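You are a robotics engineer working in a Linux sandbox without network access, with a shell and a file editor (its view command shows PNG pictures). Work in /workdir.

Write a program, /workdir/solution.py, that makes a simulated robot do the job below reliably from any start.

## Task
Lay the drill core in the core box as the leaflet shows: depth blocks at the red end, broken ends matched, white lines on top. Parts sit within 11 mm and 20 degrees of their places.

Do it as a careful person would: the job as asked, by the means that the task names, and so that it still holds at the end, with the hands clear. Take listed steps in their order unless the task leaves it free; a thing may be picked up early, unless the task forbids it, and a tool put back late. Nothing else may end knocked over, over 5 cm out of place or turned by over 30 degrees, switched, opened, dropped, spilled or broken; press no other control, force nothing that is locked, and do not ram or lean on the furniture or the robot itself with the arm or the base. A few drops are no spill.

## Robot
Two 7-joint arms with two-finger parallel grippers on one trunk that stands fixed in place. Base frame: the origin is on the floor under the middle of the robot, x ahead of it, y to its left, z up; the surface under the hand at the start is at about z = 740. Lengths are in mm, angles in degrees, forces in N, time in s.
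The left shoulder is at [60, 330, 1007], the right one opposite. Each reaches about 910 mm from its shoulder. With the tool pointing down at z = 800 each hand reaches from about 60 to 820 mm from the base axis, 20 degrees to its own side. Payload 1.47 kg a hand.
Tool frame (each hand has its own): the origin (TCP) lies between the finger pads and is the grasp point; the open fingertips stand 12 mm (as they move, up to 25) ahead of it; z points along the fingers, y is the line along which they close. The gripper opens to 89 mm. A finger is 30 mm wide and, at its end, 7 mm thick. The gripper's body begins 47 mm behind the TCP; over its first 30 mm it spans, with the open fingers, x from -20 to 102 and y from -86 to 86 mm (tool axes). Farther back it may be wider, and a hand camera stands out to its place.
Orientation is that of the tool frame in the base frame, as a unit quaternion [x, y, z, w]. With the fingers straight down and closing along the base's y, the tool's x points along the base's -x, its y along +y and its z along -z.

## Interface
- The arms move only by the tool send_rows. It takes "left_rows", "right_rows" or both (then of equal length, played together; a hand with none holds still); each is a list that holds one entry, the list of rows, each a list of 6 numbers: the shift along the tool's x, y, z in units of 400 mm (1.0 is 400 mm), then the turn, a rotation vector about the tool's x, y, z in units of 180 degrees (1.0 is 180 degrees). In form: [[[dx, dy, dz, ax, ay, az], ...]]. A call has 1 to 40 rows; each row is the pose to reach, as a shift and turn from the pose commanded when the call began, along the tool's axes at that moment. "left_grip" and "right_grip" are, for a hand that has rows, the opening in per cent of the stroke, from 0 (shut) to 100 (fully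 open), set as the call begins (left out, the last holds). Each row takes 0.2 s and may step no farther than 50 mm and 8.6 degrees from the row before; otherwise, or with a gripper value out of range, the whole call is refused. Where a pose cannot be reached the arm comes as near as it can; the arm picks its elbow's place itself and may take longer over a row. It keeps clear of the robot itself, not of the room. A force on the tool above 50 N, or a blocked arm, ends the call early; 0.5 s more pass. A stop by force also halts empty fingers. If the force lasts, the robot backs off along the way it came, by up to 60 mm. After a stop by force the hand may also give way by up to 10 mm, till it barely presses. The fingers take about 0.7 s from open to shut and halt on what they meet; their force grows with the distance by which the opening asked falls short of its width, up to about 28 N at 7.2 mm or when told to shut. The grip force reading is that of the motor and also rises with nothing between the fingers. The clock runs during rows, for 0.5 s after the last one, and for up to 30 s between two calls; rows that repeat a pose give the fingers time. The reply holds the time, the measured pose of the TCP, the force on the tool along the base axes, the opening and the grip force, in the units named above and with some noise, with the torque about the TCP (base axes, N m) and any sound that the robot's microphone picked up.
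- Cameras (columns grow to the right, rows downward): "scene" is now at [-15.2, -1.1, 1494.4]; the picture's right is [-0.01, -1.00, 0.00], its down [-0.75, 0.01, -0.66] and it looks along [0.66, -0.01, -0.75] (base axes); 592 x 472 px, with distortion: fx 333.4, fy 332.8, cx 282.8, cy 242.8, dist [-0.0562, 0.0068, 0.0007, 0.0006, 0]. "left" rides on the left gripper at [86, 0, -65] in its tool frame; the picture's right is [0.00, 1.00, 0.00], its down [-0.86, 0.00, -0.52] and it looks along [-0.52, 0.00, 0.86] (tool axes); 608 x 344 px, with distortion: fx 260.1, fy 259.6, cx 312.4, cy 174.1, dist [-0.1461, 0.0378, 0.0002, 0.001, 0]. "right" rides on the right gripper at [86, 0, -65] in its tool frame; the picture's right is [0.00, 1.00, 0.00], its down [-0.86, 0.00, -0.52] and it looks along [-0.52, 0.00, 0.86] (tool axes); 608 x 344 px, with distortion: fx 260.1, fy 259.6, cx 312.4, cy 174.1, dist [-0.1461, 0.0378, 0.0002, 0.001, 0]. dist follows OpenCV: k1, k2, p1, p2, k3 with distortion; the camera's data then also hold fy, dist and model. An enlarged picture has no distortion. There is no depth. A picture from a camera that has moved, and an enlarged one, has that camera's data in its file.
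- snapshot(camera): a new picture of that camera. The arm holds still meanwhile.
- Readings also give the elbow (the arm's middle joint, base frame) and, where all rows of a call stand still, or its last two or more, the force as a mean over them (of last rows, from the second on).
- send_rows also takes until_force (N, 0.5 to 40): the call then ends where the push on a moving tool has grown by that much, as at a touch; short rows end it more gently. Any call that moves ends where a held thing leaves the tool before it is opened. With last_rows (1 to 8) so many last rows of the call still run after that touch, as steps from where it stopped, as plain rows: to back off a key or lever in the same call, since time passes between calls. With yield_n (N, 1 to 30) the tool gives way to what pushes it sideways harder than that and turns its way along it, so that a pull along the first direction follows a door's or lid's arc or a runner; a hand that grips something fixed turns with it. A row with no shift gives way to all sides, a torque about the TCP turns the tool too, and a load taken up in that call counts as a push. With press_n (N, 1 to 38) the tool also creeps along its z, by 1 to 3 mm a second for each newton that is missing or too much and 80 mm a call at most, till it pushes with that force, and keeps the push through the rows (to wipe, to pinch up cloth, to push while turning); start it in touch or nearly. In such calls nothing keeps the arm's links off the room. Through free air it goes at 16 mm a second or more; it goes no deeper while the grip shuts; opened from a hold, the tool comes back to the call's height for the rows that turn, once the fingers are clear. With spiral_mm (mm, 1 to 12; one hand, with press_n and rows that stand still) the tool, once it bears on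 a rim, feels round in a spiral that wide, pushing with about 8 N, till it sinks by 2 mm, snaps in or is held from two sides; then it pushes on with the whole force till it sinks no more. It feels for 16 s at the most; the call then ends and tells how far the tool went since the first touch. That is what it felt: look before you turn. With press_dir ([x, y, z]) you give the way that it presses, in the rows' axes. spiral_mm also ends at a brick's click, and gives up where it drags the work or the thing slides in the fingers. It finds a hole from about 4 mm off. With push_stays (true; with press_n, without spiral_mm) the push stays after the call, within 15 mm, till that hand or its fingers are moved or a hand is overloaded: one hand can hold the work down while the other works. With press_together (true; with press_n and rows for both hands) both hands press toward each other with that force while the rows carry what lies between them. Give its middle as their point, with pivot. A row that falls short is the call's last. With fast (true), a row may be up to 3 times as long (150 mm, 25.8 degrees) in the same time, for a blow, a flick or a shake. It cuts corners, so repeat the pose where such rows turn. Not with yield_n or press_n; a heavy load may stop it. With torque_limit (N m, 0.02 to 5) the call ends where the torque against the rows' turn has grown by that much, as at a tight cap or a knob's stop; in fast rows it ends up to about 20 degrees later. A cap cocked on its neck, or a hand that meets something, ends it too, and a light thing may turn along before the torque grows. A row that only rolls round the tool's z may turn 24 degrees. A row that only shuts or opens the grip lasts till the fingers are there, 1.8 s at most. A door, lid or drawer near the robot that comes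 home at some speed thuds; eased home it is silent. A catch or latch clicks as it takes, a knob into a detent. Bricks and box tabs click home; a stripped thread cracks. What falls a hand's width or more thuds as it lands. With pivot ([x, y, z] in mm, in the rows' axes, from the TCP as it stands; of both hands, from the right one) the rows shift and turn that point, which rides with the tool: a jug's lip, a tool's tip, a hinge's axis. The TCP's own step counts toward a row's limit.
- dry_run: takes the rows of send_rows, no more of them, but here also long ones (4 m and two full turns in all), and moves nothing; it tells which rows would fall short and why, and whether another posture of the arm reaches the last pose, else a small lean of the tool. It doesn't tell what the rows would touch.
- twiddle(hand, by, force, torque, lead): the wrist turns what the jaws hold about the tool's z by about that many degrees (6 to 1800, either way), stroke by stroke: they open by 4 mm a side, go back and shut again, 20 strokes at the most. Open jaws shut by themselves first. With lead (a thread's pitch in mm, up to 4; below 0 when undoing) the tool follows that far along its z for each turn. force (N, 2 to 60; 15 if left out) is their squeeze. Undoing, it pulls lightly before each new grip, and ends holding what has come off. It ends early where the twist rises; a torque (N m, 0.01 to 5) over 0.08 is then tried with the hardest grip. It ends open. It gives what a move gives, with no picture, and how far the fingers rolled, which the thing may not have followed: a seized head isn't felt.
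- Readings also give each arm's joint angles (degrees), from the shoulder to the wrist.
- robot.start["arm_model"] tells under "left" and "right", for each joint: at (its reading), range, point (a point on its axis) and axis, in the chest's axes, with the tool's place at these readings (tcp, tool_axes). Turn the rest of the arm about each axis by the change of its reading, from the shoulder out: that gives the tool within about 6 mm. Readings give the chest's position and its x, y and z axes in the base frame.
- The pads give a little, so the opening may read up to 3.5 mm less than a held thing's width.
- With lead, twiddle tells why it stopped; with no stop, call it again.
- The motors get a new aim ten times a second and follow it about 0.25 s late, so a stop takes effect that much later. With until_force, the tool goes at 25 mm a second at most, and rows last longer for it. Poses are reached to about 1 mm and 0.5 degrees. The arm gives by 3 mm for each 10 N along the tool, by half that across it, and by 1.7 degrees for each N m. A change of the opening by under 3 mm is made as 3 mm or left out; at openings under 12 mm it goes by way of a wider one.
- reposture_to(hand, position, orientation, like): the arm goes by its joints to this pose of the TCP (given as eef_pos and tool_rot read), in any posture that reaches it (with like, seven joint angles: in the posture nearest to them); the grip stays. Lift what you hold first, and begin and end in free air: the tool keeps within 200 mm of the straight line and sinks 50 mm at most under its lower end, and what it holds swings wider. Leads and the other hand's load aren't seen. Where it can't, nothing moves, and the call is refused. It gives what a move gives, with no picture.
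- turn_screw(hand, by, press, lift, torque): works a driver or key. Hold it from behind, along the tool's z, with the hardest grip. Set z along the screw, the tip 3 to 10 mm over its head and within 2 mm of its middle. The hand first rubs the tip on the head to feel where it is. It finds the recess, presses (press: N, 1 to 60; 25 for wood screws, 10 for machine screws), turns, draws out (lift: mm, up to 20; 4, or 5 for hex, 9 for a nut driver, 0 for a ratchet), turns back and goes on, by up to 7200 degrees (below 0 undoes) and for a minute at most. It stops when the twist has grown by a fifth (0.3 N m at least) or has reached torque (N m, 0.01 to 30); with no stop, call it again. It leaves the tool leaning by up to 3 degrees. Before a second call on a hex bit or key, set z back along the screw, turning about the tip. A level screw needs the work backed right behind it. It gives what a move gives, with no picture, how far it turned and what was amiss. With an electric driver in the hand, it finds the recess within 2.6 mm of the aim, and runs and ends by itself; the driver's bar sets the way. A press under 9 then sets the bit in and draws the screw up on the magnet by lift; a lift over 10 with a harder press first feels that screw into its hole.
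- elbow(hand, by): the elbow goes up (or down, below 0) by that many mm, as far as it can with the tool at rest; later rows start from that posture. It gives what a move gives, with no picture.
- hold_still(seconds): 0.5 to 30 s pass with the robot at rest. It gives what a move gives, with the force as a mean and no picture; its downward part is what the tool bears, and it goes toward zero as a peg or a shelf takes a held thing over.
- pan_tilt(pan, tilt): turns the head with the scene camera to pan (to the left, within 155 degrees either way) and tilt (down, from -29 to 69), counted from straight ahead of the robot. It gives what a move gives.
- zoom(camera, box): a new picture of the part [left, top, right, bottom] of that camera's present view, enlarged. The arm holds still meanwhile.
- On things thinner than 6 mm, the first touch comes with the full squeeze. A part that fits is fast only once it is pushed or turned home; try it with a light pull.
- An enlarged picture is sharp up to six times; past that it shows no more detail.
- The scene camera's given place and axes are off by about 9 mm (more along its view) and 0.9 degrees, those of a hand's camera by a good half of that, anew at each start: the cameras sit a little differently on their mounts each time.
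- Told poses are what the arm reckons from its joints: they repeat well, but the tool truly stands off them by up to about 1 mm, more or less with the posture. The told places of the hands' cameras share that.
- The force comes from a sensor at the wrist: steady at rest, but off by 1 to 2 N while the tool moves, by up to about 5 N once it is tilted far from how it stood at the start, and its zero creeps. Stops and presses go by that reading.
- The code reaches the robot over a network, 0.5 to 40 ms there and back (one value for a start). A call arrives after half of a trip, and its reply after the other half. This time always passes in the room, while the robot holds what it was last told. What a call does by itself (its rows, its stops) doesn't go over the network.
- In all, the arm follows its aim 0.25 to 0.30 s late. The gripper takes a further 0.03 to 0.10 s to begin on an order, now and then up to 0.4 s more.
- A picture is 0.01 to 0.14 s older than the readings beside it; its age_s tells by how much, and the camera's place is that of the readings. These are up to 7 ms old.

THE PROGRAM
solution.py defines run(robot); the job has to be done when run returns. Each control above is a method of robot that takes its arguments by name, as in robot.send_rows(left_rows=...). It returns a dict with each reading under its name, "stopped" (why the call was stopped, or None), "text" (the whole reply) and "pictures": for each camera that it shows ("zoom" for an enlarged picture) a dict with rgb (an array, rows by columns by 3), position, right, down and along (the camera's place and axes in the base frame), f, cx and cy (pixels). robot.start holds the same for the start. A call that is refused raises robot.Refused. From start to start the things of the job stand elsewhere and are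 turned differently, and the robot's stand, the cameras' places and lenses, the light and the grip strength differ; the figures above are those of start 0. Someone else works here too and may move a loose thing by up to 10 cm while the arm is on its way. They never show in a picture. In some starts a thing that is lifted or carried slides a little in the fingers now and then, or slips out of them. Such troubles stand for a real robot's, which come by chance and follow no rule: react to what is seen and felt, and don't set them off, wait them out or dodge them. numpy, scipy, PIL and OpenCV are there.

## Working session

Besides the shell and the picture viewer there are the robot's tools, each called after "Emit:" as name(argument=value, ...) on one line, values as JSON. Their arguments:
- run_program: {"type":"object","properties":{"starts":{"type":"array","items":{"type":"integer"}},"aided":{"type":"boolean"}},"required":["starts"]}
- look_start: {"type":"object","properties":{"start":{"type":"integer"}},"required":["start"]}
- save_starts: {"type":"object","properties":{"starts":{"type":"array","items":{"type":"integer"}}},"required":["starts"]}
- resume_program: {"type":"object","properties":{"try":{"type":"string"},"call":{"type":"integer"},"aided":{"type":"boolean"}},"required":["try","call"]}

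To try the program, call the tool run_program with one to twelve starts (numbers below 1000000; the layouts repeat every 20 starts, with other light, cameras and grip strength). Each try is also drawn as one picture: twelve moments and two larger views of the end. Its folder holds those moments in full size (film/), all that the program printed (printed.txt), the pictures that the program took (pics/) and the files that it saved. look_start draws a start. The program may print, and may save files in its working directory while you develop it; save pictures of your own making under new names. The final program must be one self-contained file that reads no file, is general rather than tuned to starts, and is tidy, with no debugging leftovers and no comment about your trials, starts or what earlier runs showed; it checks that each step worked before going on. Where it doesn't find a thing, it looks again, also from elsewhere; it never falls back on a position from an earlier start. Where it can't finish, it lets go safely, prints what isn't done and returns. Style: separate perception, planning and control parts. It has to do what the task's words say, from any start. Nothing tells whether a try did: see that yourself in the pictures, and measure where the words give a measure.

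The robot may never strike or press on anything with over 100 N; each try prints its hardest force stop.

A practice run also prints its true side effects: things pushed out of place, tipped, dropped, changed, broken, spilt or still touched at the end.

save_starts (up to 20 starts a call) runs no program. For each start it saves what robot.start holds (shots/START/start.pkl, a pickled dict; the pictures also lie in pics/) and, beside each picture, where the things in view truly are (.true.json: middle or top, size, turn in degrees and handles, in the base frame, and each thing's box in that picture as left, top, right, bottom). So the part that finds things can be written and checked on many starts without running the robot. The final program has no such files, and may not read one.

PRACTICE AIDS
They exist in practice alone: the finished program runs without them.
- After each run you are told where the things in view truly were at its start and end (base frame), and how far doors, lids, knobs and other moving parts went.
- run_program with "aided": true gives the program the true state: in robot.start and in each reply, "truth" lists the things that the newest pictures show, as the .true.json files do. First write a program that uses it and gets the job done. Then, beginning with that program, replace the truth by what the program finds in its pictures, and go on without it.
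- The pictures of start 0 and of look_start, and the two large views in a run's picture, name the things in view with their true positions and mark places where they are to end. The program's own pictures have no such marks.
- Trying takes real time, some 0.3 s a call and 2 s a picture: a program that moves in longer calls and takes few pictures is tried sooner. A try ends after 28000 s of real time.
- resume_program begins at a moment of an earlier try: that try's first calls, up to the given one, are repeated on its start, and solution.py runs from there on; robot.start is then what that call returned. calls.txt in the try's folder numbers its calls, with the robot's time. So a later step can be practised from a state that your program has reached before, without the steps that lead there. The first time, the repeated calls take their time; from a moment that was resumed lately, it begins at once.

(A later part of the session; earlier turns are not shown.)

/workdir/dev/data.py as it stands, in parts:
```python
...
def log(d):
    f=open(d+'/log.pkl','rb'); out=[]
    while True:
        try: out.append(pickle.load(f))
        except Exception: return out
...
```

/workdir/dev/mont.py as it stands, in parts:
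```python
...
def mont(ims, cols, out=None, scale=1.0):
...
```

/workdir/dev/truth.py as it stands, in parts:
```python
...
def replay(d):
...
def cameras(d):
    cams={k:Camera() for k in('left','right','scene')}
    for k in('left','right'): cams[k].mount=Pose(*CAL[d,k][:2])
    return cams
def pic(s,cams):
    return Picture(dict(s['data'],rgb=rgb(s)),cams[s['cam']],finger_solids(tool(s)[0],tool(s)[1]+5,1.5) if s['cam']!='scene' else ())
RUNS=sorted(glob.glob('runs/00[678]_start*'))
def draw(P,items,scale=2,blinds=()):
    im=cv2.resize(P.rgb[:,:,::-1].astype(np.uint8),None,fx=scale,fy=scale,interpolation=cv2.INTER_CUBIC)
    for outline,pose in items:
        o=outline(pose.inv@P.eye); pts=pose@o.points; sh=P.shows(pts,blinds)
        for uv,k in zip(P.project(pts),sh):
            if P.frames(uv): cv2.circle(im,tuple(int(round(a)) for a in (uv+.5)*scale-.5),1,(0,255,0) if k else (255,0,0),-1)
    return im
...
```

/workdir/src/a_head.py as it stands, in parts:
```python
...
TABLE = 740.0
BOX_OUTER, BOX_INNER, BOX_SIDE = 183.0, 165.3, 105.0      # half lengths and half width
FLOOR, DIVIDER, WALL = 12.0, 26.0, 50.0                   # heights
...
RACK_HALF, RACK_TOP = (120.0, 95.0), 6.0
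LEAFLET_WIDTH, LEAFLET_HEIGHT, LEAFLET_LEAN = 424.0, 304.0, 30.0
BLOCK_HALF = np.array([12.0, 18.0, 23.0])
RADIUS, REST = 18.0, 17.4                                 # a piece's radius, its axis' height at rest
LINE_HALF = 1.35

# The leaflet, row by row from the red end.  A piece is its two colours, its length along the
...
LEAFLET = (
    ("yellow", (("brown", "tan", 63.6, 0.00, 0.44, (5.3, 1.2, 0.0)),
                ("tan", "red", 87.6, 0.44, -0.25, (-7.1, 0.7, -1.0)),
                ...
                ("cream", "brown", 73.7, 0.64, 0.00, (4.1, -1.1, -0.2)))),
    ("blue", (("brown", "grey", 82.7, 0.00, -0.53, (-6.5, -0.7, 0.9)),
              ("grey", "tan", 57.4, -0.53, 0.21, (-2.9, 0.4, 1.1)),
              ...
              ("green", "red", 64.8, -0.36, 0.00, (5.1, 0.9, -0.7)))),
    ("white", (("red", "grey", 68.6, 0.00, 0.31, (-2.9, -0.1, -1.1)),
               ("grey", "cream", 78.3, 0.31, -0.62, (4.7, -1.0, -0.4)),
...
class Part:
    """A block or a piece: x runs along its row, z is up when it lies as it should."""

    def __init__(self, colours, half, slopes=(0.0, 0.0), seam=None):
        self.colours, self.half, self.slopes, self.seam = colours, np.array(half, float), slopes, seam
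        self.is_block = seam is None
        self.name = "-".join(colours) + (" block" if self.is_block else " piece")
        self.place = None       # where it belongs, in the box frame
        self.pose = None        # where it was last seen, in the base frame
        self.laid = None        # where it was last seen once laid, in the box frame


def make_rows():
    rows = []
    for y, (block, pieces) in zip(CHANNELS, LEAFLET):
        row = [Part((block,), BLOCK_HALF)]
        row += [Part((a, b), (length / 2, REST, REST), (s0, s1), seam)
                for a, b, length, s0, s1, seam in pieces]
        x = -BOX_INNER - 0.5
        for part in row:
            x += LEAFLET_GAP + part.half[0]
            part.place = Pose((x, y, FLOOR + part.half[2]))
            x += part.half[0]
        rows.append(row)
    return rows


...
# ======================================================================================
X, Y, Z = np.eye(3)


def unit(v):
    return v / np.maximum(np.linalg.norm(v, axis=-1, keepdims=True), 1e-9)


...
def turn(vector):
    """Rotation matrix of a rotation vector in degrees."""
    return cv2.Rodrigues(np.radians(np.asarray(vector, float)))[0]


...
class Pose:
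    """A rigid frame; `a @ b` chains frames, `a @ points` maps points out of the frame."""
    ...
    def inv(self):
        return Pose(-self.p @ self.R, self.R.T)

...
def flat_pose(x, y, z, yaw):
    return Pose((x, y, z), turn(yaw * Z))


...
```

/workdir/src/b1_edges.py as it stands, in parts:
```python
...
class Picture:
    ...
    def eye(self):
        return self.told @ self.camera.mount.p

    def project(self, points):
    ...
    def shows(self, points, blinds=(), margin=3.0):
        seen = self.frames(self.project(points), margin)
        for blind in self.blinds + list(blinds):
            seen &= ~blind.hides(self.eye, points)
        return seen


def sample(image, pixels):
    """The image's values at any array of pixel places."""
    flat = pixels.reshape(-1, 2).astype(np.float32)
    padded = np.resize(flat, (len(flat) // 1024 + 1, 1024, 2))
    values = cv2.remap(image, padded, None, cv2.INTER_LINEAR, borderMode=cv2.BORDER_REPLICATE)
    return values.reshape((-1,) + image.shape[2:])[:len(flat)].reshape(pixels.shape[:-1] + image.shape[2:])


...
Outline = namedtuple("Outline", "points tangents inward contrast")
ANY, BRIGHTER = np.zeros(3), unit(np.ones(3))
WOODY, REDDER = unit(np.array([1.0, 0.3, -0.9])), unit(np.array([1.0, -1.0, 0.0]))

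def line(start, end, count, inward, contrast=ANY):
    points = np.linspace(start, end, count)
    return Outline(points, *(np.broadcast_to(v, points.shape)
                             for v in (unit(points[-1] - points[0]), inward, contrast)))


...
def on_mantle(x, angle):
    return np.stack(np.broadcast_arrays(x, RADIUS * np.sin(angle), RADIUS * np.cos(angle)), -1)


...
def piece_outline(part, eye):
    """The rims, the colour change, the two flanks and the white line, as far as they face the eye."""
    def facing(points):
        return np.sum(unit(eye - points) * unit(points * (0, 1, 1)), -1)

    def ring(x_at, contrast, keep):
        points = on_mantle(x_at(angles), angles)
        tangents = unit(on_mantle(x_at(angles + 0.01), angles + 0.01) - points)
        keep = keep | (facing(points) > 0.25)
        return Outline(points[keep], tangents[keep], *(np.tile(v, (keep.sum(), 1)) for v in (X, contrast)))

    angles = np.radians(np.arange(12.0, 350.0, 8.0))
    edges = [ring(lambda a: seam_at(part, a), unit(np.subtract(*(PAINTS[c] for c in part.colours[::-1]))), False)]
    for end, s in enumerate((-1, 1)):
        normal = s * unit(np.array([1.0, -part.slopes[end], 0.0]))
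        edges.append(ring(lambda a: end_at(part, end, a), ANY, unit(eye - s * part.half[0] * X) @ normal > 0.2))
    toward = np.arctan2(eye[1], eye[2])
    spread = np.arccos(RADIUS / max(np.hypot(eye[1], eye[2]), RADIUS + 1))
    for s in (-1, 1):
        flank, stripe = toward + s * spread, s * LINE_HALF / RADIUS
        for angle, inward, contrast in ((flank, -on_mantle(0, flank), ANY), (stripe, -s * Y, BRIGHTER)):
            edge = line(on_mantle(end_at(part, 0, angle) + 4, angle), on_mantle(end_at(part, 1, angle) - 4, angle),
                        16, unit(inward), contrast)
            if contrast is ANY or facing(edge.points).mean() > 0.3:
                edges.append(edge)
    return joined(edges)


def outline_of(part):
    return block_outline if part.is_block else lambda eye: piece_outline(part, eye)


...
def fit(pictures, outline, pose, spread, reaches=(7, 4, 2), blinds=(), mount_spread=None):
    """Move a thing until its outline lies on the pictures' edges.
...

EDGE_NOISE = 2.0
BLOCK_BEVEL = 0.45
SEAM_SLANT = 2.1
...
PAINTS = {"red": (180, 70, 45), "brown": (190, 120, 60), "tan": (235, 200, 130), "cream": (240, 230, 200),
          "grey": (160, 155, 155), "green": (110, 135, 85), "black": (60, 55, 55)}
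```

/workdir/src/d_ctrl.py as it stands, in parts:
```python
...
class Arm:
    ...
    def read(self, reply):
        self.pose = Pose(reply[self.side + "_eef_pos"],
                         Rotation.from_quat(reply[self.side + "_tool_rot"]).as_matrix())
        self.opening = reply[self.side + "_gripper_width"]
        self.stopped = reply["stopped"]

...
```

View /workdir/v/a.png

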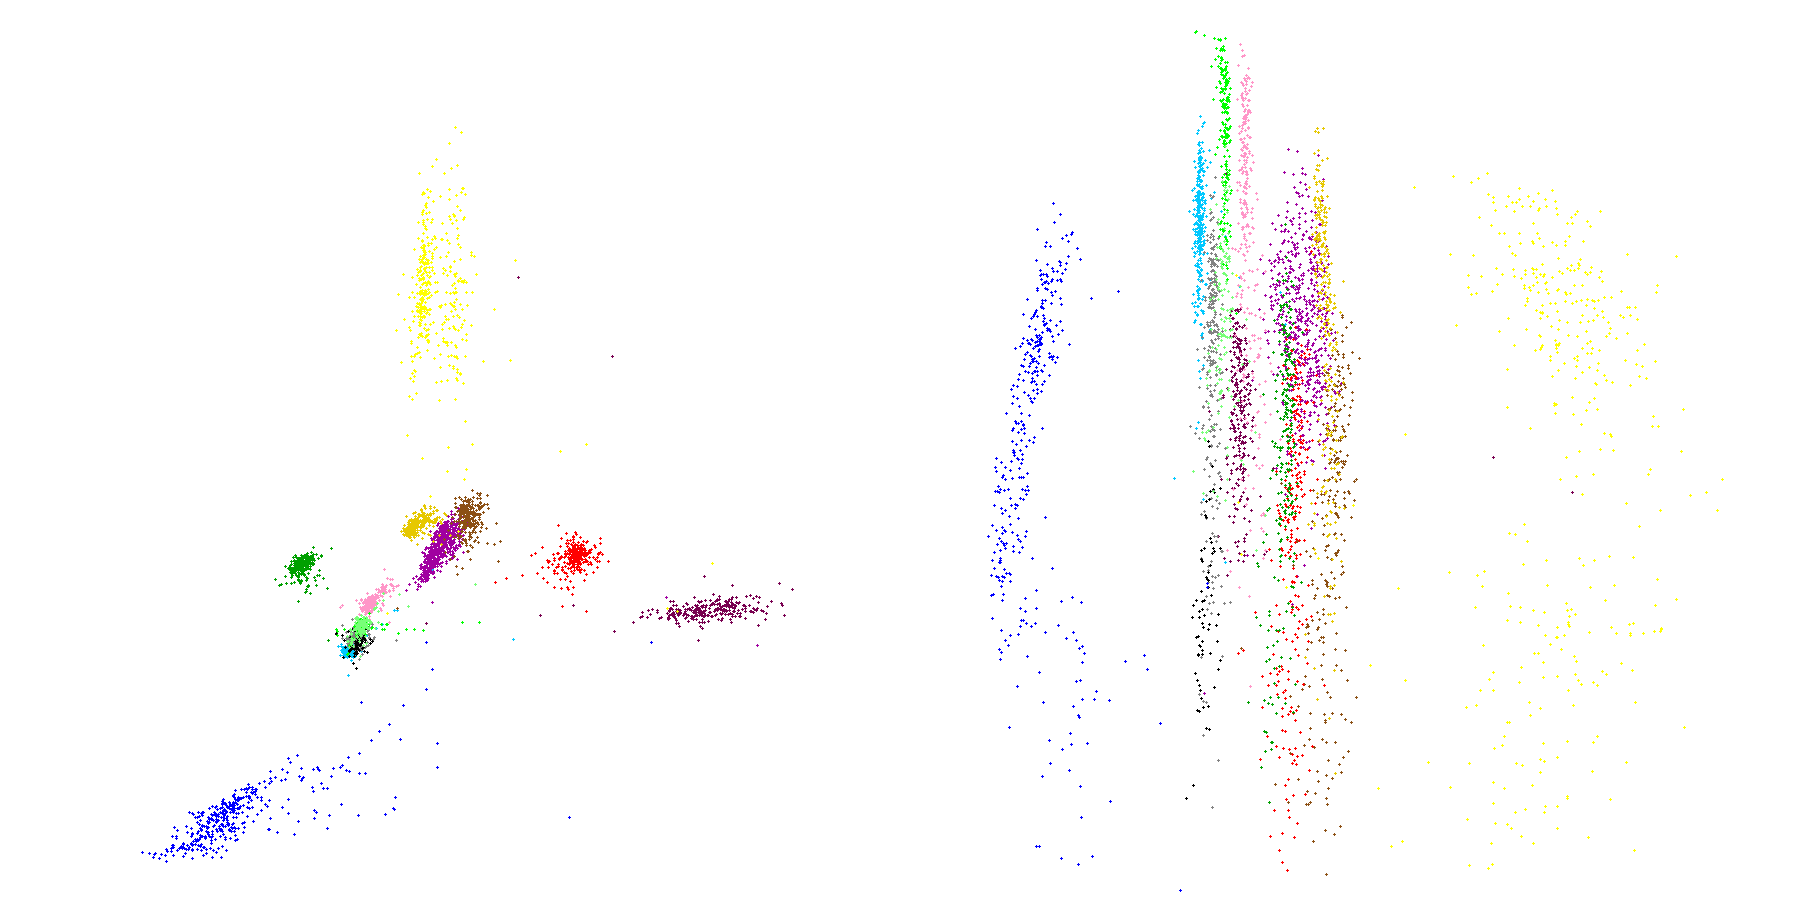

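```bash
cd /workdir && python - <<'E'
s=open('src/b1_edges.py').read()
i=s.index('EDGE_NOISE = 2.0')
s=s[:i]
s=s.replace("unit(np.subtract(*(PAINTS[c] for c in part.colours[::-1])))","unit(shade(part.colours[1]) - shade(part.colours[0]))")
s=s.replace('''ANY, BRIGHTER = np.zeros(3), unit(np.ones(3))''','''EDGE_NOISE = 2.0        # pixels
ANY, BRIGHTER = np.zeros(3), unit(np.ones(3))''')
s=s.replace('''def line(start,''','''def shade(colour):
    red_green, green_blue, brightness = COLOURS[colour][0]
    logs = np.array([red_green, 0.0, -green_blue])
    return np.exp(logs - logs.mean() + brightness)


def line(start,''')
open('src/b1_edges.py','w').write(s)
s=open('src/a_head.py').read()
s=s.replace('''BLOCK_HALF = np.array([12.0, 18.0, 23.0])
''','''BLOCK_HALF, BLOCK_BEVEL = np.array([12.0, 18.0, 23.0]), 0.45
''').replace('''LINE_HALF = 1.35
''','''LINE_HALF, SEAM_SLANT = 1.35, 2.1

# Colours as log(red / green) and log(green / blue) against the table's grey, and log brightness:
# their means and spreads.
COLOURS = {
    "red": ((0.68, 0.31, 4.1), (0.07, 0.06, 0.6)),
    "brown": ((0.36, 0.45, 4.15), (0.035, 0.055, 0.5)),
    "tan": ((0.20, 0.42, 4.7), (0.03, 0.045, 0.55)),
    "cream": ((0.065, 0.155, 4.95), (0.025, 0.03, 0.5)),
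    "grey": ((0.02, 0.04, 4.6), (0.02, 0.022, 0.33)),
    "green": ((-0.14, 0.28, 4.3), (0.05, 0.06, 0.6)),
    "black": ((0.01, 0.015, 3.7), (0.035, 0.04, 0.33)),
    "yellow": ((0.26, 1.15, 4.3), (0.08, 0.25, 0.7)),
    "blue": ((-0.38, -0.56, 4.3), (0.12, 0.11, 0.6)),
    "white": ((0.03, 0.08, 5.0), (0.02, 0.022, 0.4)),
    "table": ((0.0, 0.0, 5.0), (0.018, 0.02, 0.3)),
    "wood": ((0.275, 0.345, 4.65), (0.035, 0.06, 0.4)),
    "paint": ((1.08, 0.13, 4.3), (0.16, 0.05, 0.6)),
    "paper": ((0.05, 0.14, 5.15), (0.025, 0.03, 0.3)),
}
''')
s=s.replace('''X, Y, Z = np.eye(3)
''','''X, Y, Z = np.eye(3)
LEAFLET_UP = np.array([np.sin(np.radians(LEAFLET_LEAN)), 0.0, np.cos(np.radians(LEAFLET_LEAN))])
''')
s=s.replace('("yellow", ((','("yellow", "12.0", ((').replace('("blue", ((','("blue", "12.3", ((').replace('("white", ((','("white", "12.6", ((')
s=s.replace('for y, (block, pieces) in zip','for y, (colour, label, pieces) in zip').replace('row = [Part((block,), BLOCK_HALF)]','row = [Part((colour,), BLOCK_HALF, label=label)]')
s=s.replace('slopes=(0.0, 0.0), seam=None):','slopes=(0.0, 0.0), seam=None, label=None):').replace('self.is_block = seam is None','self.label, self.is_block = label, seam is None')
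open('src/a_head.py','w').write(s)
E
cat > src/b2_look.py <<'E'
# ======================================================================================
# Perception: the search for things by their colours
# ======================================================================================
def tints(rgb):
    logs = np.log(rgb + 8.0)
    return np.stack([logs[..., 0] - logs[..., 1], logs[..., 1] - logs[..., 2], logs.mean(-1)], -1)


def grid(xs, ys, zs):
    return np.stack(np.meshgrid(xs, ys, zs), -1).reshape(-1, 3).astype(float)


def balance(pictures):
    """Take the camera's colour cast from the bare table in front of the robot."""
    bare = grid(np.arange(320, 480, 8), np.arange(-180, 181, 8), TABLE)
    seen = np.vstack([tints(sample(p.rgb, p.project(bare[p.shows(bare)]))) for p in pictures])
    seen = seen[(np.abs(seen[:, :2]).max(1) < 0.2) & (seen[:, 2] > 4.3)]
    if len(seen) > 20:
        pictures[0].camera.cast = np.median(seen[:, :2], 0)


def colour_map(picture, colour):
    """For each pixel, how likely it is of that colour rather than of the background's."""
    def likeness(name):
        mean, spread = np.float32(COLOURS[name])
        return np.exp(-0.5 * np.sum(((picture.maps["tints"] - mean) / spread) ** 2, -1))

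    if not picture.maps:
        picture.maps["tints"] = (tints(cv2.GaussianBlur(picture.rgb, (0, 0), 1.1))
                                 - np.float32([*picture.camera.cast, 0]))
        picture.maps["background"] = {name: likeness(name) for name in ("table", "wood", "black")}
    if colour not in picture.maps:
        rivals = sum(m for name, m in picture.maps["background"].items() if name != colour)
        likely = likeness(colour) / (likeness(colour) + rivals + 0.04)
        likely[[0, -1]] = likely[:, [0, -1]] = 0
        picture.maps[colour] = likely
    return picture.maps[colour]


# A patch of one colour on a thing: points on it and points just beside it, with their normals.
# Points on it count where they face the camera, those beside it where they lie past its flank.
Patch = namedtuple("Patch", "colour on on_normals beside beside_normals")


def flat_patch(colour, on, normal, beside):
    return Patch(colour, on, np.broadcast_to(normal, on.shape), beside, np.zeros(beside.shape))


def border(half_x, half_y, z):
    side = np.linspace(-0.9, 0.9, 7)
    return np.vstack([grid(side * half_x, (-half_y, half_y), z), grid((-half_x, half_x), side * half_y, z)])


BOX_SKIN = [flat_patch("wood", grid(np.linspace(-150, 172, 6), (-93, -31, 31, 93), DIVIDER), Z,
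                       border(BOX_OUTER + 25, BOX_SIDE + 25, DIVIDER)),
            flat_patch("paint", grid(-174, np.linspace(-92, 92, 7), WALL), Z, border(BOX_OUTER + 25, BOX_SIDE + 25, 0))]
RACK_SKIN = [flat_patch("black", np.vstack([border(112, 88, RACK_TOP), grid((-70, 0, 70), (-35, 35), RACK_TOP)]), Z,
                        border(135, 110, RACK_TOP))]
LEAFLET_TURN = np.array([LEAFLET_UP, Y, np.cross(LEAFLET_UP, Y)])
LEAFLET_SKIN = [flat_patch("paper", (border(142, 200, 0) + 152 * X) @ LEAFLET_TURN, LEAFLET_TURN[2],
                           (border(166, 226, 0) + 152 * X) @ LEAFLET_TURN)]


def skin_of(part):
    if part.is_block:
        cube = grid(*[(-1, -0.55, 0.55, 1)] * 3)
        faces, edges = (cube[(np.abs(cube) == 1).sum(1) == k] for k in (1, 2))
        return [Patch(part.colours[0], faces * BLOCK_HALF, np.trunc(faces),
                      edges * BLOCK_HALF + 4 * np.trunc(edges), unit(np.trunc(edges)))]
    skin, angles = [], np.radians(np.arange(22.5, 360, 45))
    for end, s in enumerate((-1, 1)):
        near, far = part.seam[0] + s * 5, s * (part.half[0] - 3 - 10 * abs(part.slopes[end]))
        on = on_mantle(np.linspace(near, far, 3)[:, None], angles).reshape(-1, 3)
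        normals = unit(on * (0, 1, 1))
        past = on_mantle(s * (part.half[0] + 6 + RADIUS * abs(part.slopes[end])), angles[::2])
        skin.append(Patch(part.colours[end], on, normals, np.vstack([on + 6 * normals, past]),
                          np.vstack([normals, 0 * past])))
    return skin


def colour_score(pictures, skin, places, turns, penalty=0.6):
    """How well the pictures' colours suit a thing at each of many poses, from 0 to 1."""
    def mean(picture, colour, points, weights):
        pixels = picture.project(places[:, None] + points @ turns.transpose(0, 2, 1))
        return np.sum(weights * sample(colour_map(picture, colour), pixels), 1) / (weights.sum(1) + 1e-3)

    score = np.zeros(len(places))
    for picture in pictures:
        view = np.einsum("nij,ni->nj", turns, unit(picture.eye - places))
        each = [mean(picture, p.colour, p.on, np.maximum(view @ p.on_normals.T - 0.2, 0))
                * (1 - penalty * mean(picture, p.colour, p.beside, np.exp(-(view @ p.beside_normals.T / 0.4) ** 2)))
                for p in skin]
        score += np.prod(each, 0) ** (1 / len(skin))
    return score / len(pictures)


def distinct(places, turns, scores, count, apart):
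    """The best poses that lie apart or are turned differently."""
    chosen, scores = [], scores.copy()
    while len(chosen) < count and scores.max() > 0:
        k = scores.argmax()
        chosen.append(k)
        alike = np.einsum("nij,ij->n", turns, turns[k]) > 1 + 2 * np.cos(np.radians(32))
        scores[alike & (np.linalg.norm(places - places[k], axis=1) < apart)] = 0
    return chosen


def search(pictures, skin, places, turns, spread, count):
    """The likeliest poses of a thing by colour: from a grid, then by steps within `spread`."""
    places, turns = np.repeat(places, len(turns), 0), np.tile(turns, (len(places), 1, 1))
    best = distinct(places, turns, colour_score(pictures, skin, places, turns), count, 3 * spread[0])
    places, turns, random = places[best], turns[best], np.random.default_rng(0)
    if not best:
        return []
    for scale in np.geomspace(1.0, 0.15, 7):
        steps = random.normal(size=(len(best), 50, 6)) * spread * scale
        steps[:, 0] = 0
        places = (places[:, None] + steps[..., :3]).reshape(-1, 3)
        places[:, 2] = np.maximum(places[:, 2], TABLE)
        turns = Rotation.from_rotvec(steps[..., 3:].reshape(-1, 3), True).as_matrix() @ np.repeat(turns, 50, 0)
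        scores = colour_score(pictures, skin, places, turns)
        keep = scores.reshape(-1, 50).argmax(1) + 50 * np.arange(len(best))
        places, turns, scores = places[keep], turns[keep], scores[keep]
    return [(scores[k], Pose(places[k], turns[k])) for k in distinct(places, turns, scores, count, spread[0])]


def yaws(start, stop, step):
    return np.array([turn(yaw * Z) for yaw in np.arange(start, stop, step)])


def find_fixture(pictures, skin, outline, xs, ys, turns):
    """The box, a rack or the leaflet: something large that stands on the table."""
    guesses = search(pictures, skin, grid(np.arange(*xs, 18), np.arange(*ys, 18), TABLE), turns, (9, 9, 0, 0, 0, 4), 3)
    fits = [fit(pictures, outline, pose, (10, 10, 3, 0.5, 0.5, 3), (10, 6, 3, 2))
            for score, pose in guesses if score > 0.25]
    best = max(fits, key=merit, default=None)
    return flat_pose(*best.pose.p[:2], TABLE, best.pose.yaw) if best and best.support > 0.3 else None


def find_box(pictures):
    return find_fixture(pictures, BOX_SKIN, box_outline, (420, 800), (-230, 230), yaws(0, 360, 12))


def find_rack(pictures, side):
    return find_fixture(pictures, RACK_SKIN, rack_outline, (380, 720), sorted((side * 220, side * 500)), yaws(0, 180, 10))


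def find_leaflet(pictures):
    return find_fixture(pictures, LEAFLET_SKIN, leaflet_outline, (650, 980), (-200, 200), yaws(-30, 31, 6))


def merit(result):
    return result.count * (result.support - 0.4)


def hue_match(pictures, part, pose):
    return colour_score(pictures, skin_of(part), pose.p[None], pose.R[None], 0.0)[0]


def find_part(pictures, part, middle, reach, blinds):
    """A part in any attitude, up to `reach` from a point of the table; None if it isn't seen."""
    steps = np.arange(-reach, reach + 1, 7.0)
    places = grid(middle[0] + steps, middle[1] + steps, TABLE + np.array([20.0, 32.0, 48.0, 64.0]))
    around = on_mantle(0, np.radians(np.arange(0, 360, 45)))[:, ::-1] * 0.7
    hint = sum(np.prod([sample(colour_map(p, c), p.project(places[:, None] + around)).mean(1) for c in part.colours], 0)
               for p in pictures)
    if part.is_block:
        turns = np.vstack([yaws(0, 180, 20) @ turn(90 * axis) for axis in (0 * Z, X, Y)])
    else:
        turns = np.vstack([yaws(0, 360, 20), [turn(90 * Y), turn(-90 * Y)]])
    guesses = search(pictures, skin_of(part), places[np.argsort(-hint)[:250]], turns, (4, 4, 4, 5, 5, 8), 10)
    fits = []
    for score, pose in guesses:
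        if score < max(0.15, 0.6 * guesses[0][0]):
            break
        for roll in (0,) if part.is_block else range(0, 360, 30):
            start = pose if part.is_block else upright(pose) @ Pose(R=turn(roll * X))
            result = fit(pictures, outline_of(part), start, (6, 6, 6, 12, 8, 8), (10, 6, 3, 2), blinds)
            if result.count > 25 and hue_match(pictures, part, result.pose) > 0.6 * score:
                fits.append(result)
                if result.support > 0.85 and not part.is_block and result.count > 100:
                    return result
    best = max(fits, key=merit, default=None)
    return best if best and best.support > 0.5 else None


def upright(pose):
    """The pose rolled about its x until its z points up as far as it can."""
    return pose @ Pose(R=turn(np.degrees(np.arctan2(-pose.R[2, 1], pose.R[2, 2])) * X))


E
cat > dev/t_find.py <<'E'
from truth import *
ims=[]
for d in RUNS:
    cams=cameras(d); S=list(replay(d)); s=S[0]; P=pic(s,cams); balance([P]); t0=time.time()
    b=find_box([P]); t1=time.time(); r=[find_rack([P],k) for k in(1,-1)]; l=find_leaflet([P])
    e=s['box'].inv@b
    print(d[5:],'box',e.p,round(e.yaw,1),'racks',[x and (x.p[:2].round(),round(x.yaw)) for x in r],'leaf',l and (l.p[:2].round(),round(l.yaw)),'%.1f %.1f'%(t1-t0,time.time()-t1))
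    ims.append(draw(P,[(box_outline,b)]+[(rack_outline,x) for x in r if x]+([(leaflet_outline,l)] if l else []),2)[120:680,200:1000])
mont(ims,4,'v/a.png',.6)
E
python dev/t_find.py
```

```text
006_start0 box [9.63 1.72 0.  ] 0.9 racks [(array([593., 345.]), 86), (array([ 566., -382.]), 92)] leaf (array([785., -11.]), 3) 0.3 0.2
007_start1 box [  3.94 -12.22   0.  ] -0.3 racks [(array([520., 367.]), 81), (array([ 515., -355.]), 78)] leaf (array([791., -19.]), -1) 0.2 0.2
007_start3 box [ -5.71 -15.4    0.  ] 0.2 racks [(array([467., 347.]), 102), (array([ 494., -332.]), 82)] leaf (array([758.,  19.]), 2) 0.2 0.2
007_start5 box [10.84  1.51  0.  ] -0.6 racks [(array([504., 344.]), 92), (array([ 538., -368.]), 108)] leaf (array([782.,  -9.]), 1) 0.2 0.2
007_start7 box [ 3.49 -7.75  0.  ] 0.2 racks [(array([555., 369.]), 84), (array([ 584., -375.]), 78)] leaf (array([789.,  64.]), 0) 0.2 0.2
008_start10 box [6.76 2.06 0.  ] 1.3 racks [(array([561., 344.]), 115), (array([ 485., -368.]), 102)] leaf (array([796.,  17.]), 2) 0.2 0.2
008_start12 box [-24.25   7.24   0.  ] 0.2 racks [(array([585., 368.]), 13), (array([ 591., -325.]), 90)] leaf (array([776.,  20.]), -2) 0.2 0.2
008_start13 box [-6.82 -5.49  0.  ] 0.8 racks [(array([517., 361.]), 103), (array([ 507., -362.]), 66)] leaf (array([778., -27.]), 3) 0.2 0.2
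008_start15 box [ 3.39 -4.2   0.  ] 0.3 racks [(array([554., 344.]), 112), (array([ 520., -357.]), 61)] leaf (array([780.,  97.]), 2) 0.2 0.2
008_start16 box [-5.12 -1.73  0.  ] 0.6 racks [(array([541., 335.]), 95), (array([ 519., -312.]), 90)] leaf (array([789., -16.]), 0) 0.2 0.2
008_start17 box [ 4.49 -1.87  0.  ] -1.0 racks [(array([531., 336.]), 87), (array([ 527., -355.]), 90)] leaf (array([779.,  23.]), -4) 0.2 0.2
008_start18 box [-4.24 11.01  0.  ] -0.9 racks [(array([610., 363.]), 83), (array([ 570., -326.]), 97)] leaf (array([815.,   1.]), 0) 0.2 0.2
008_start19 box [10.68 -6.7   0.  ] -0.6 racks [(array([499., 329.]), 78), (array([ 519., -357.]), 76)] leaf (array([791.,   6.]), 0) 0.2 0.2
008_start2 box [-4.75 -5.64  0.  ] -0.4 racks [(array([570., 348.]), 93), (array([ 495., -348.]), 68)] leaf (array([750., -24.]), -7) 0.2 0.2
008_start6 box [ -6.58 -12.37   0.  ] 0.2 racks [(array([510., 372.]), 101), (array([ 498., -359.]), 70)] leaf (array([773.,  -4.]), 3) 0.2 0.2
```

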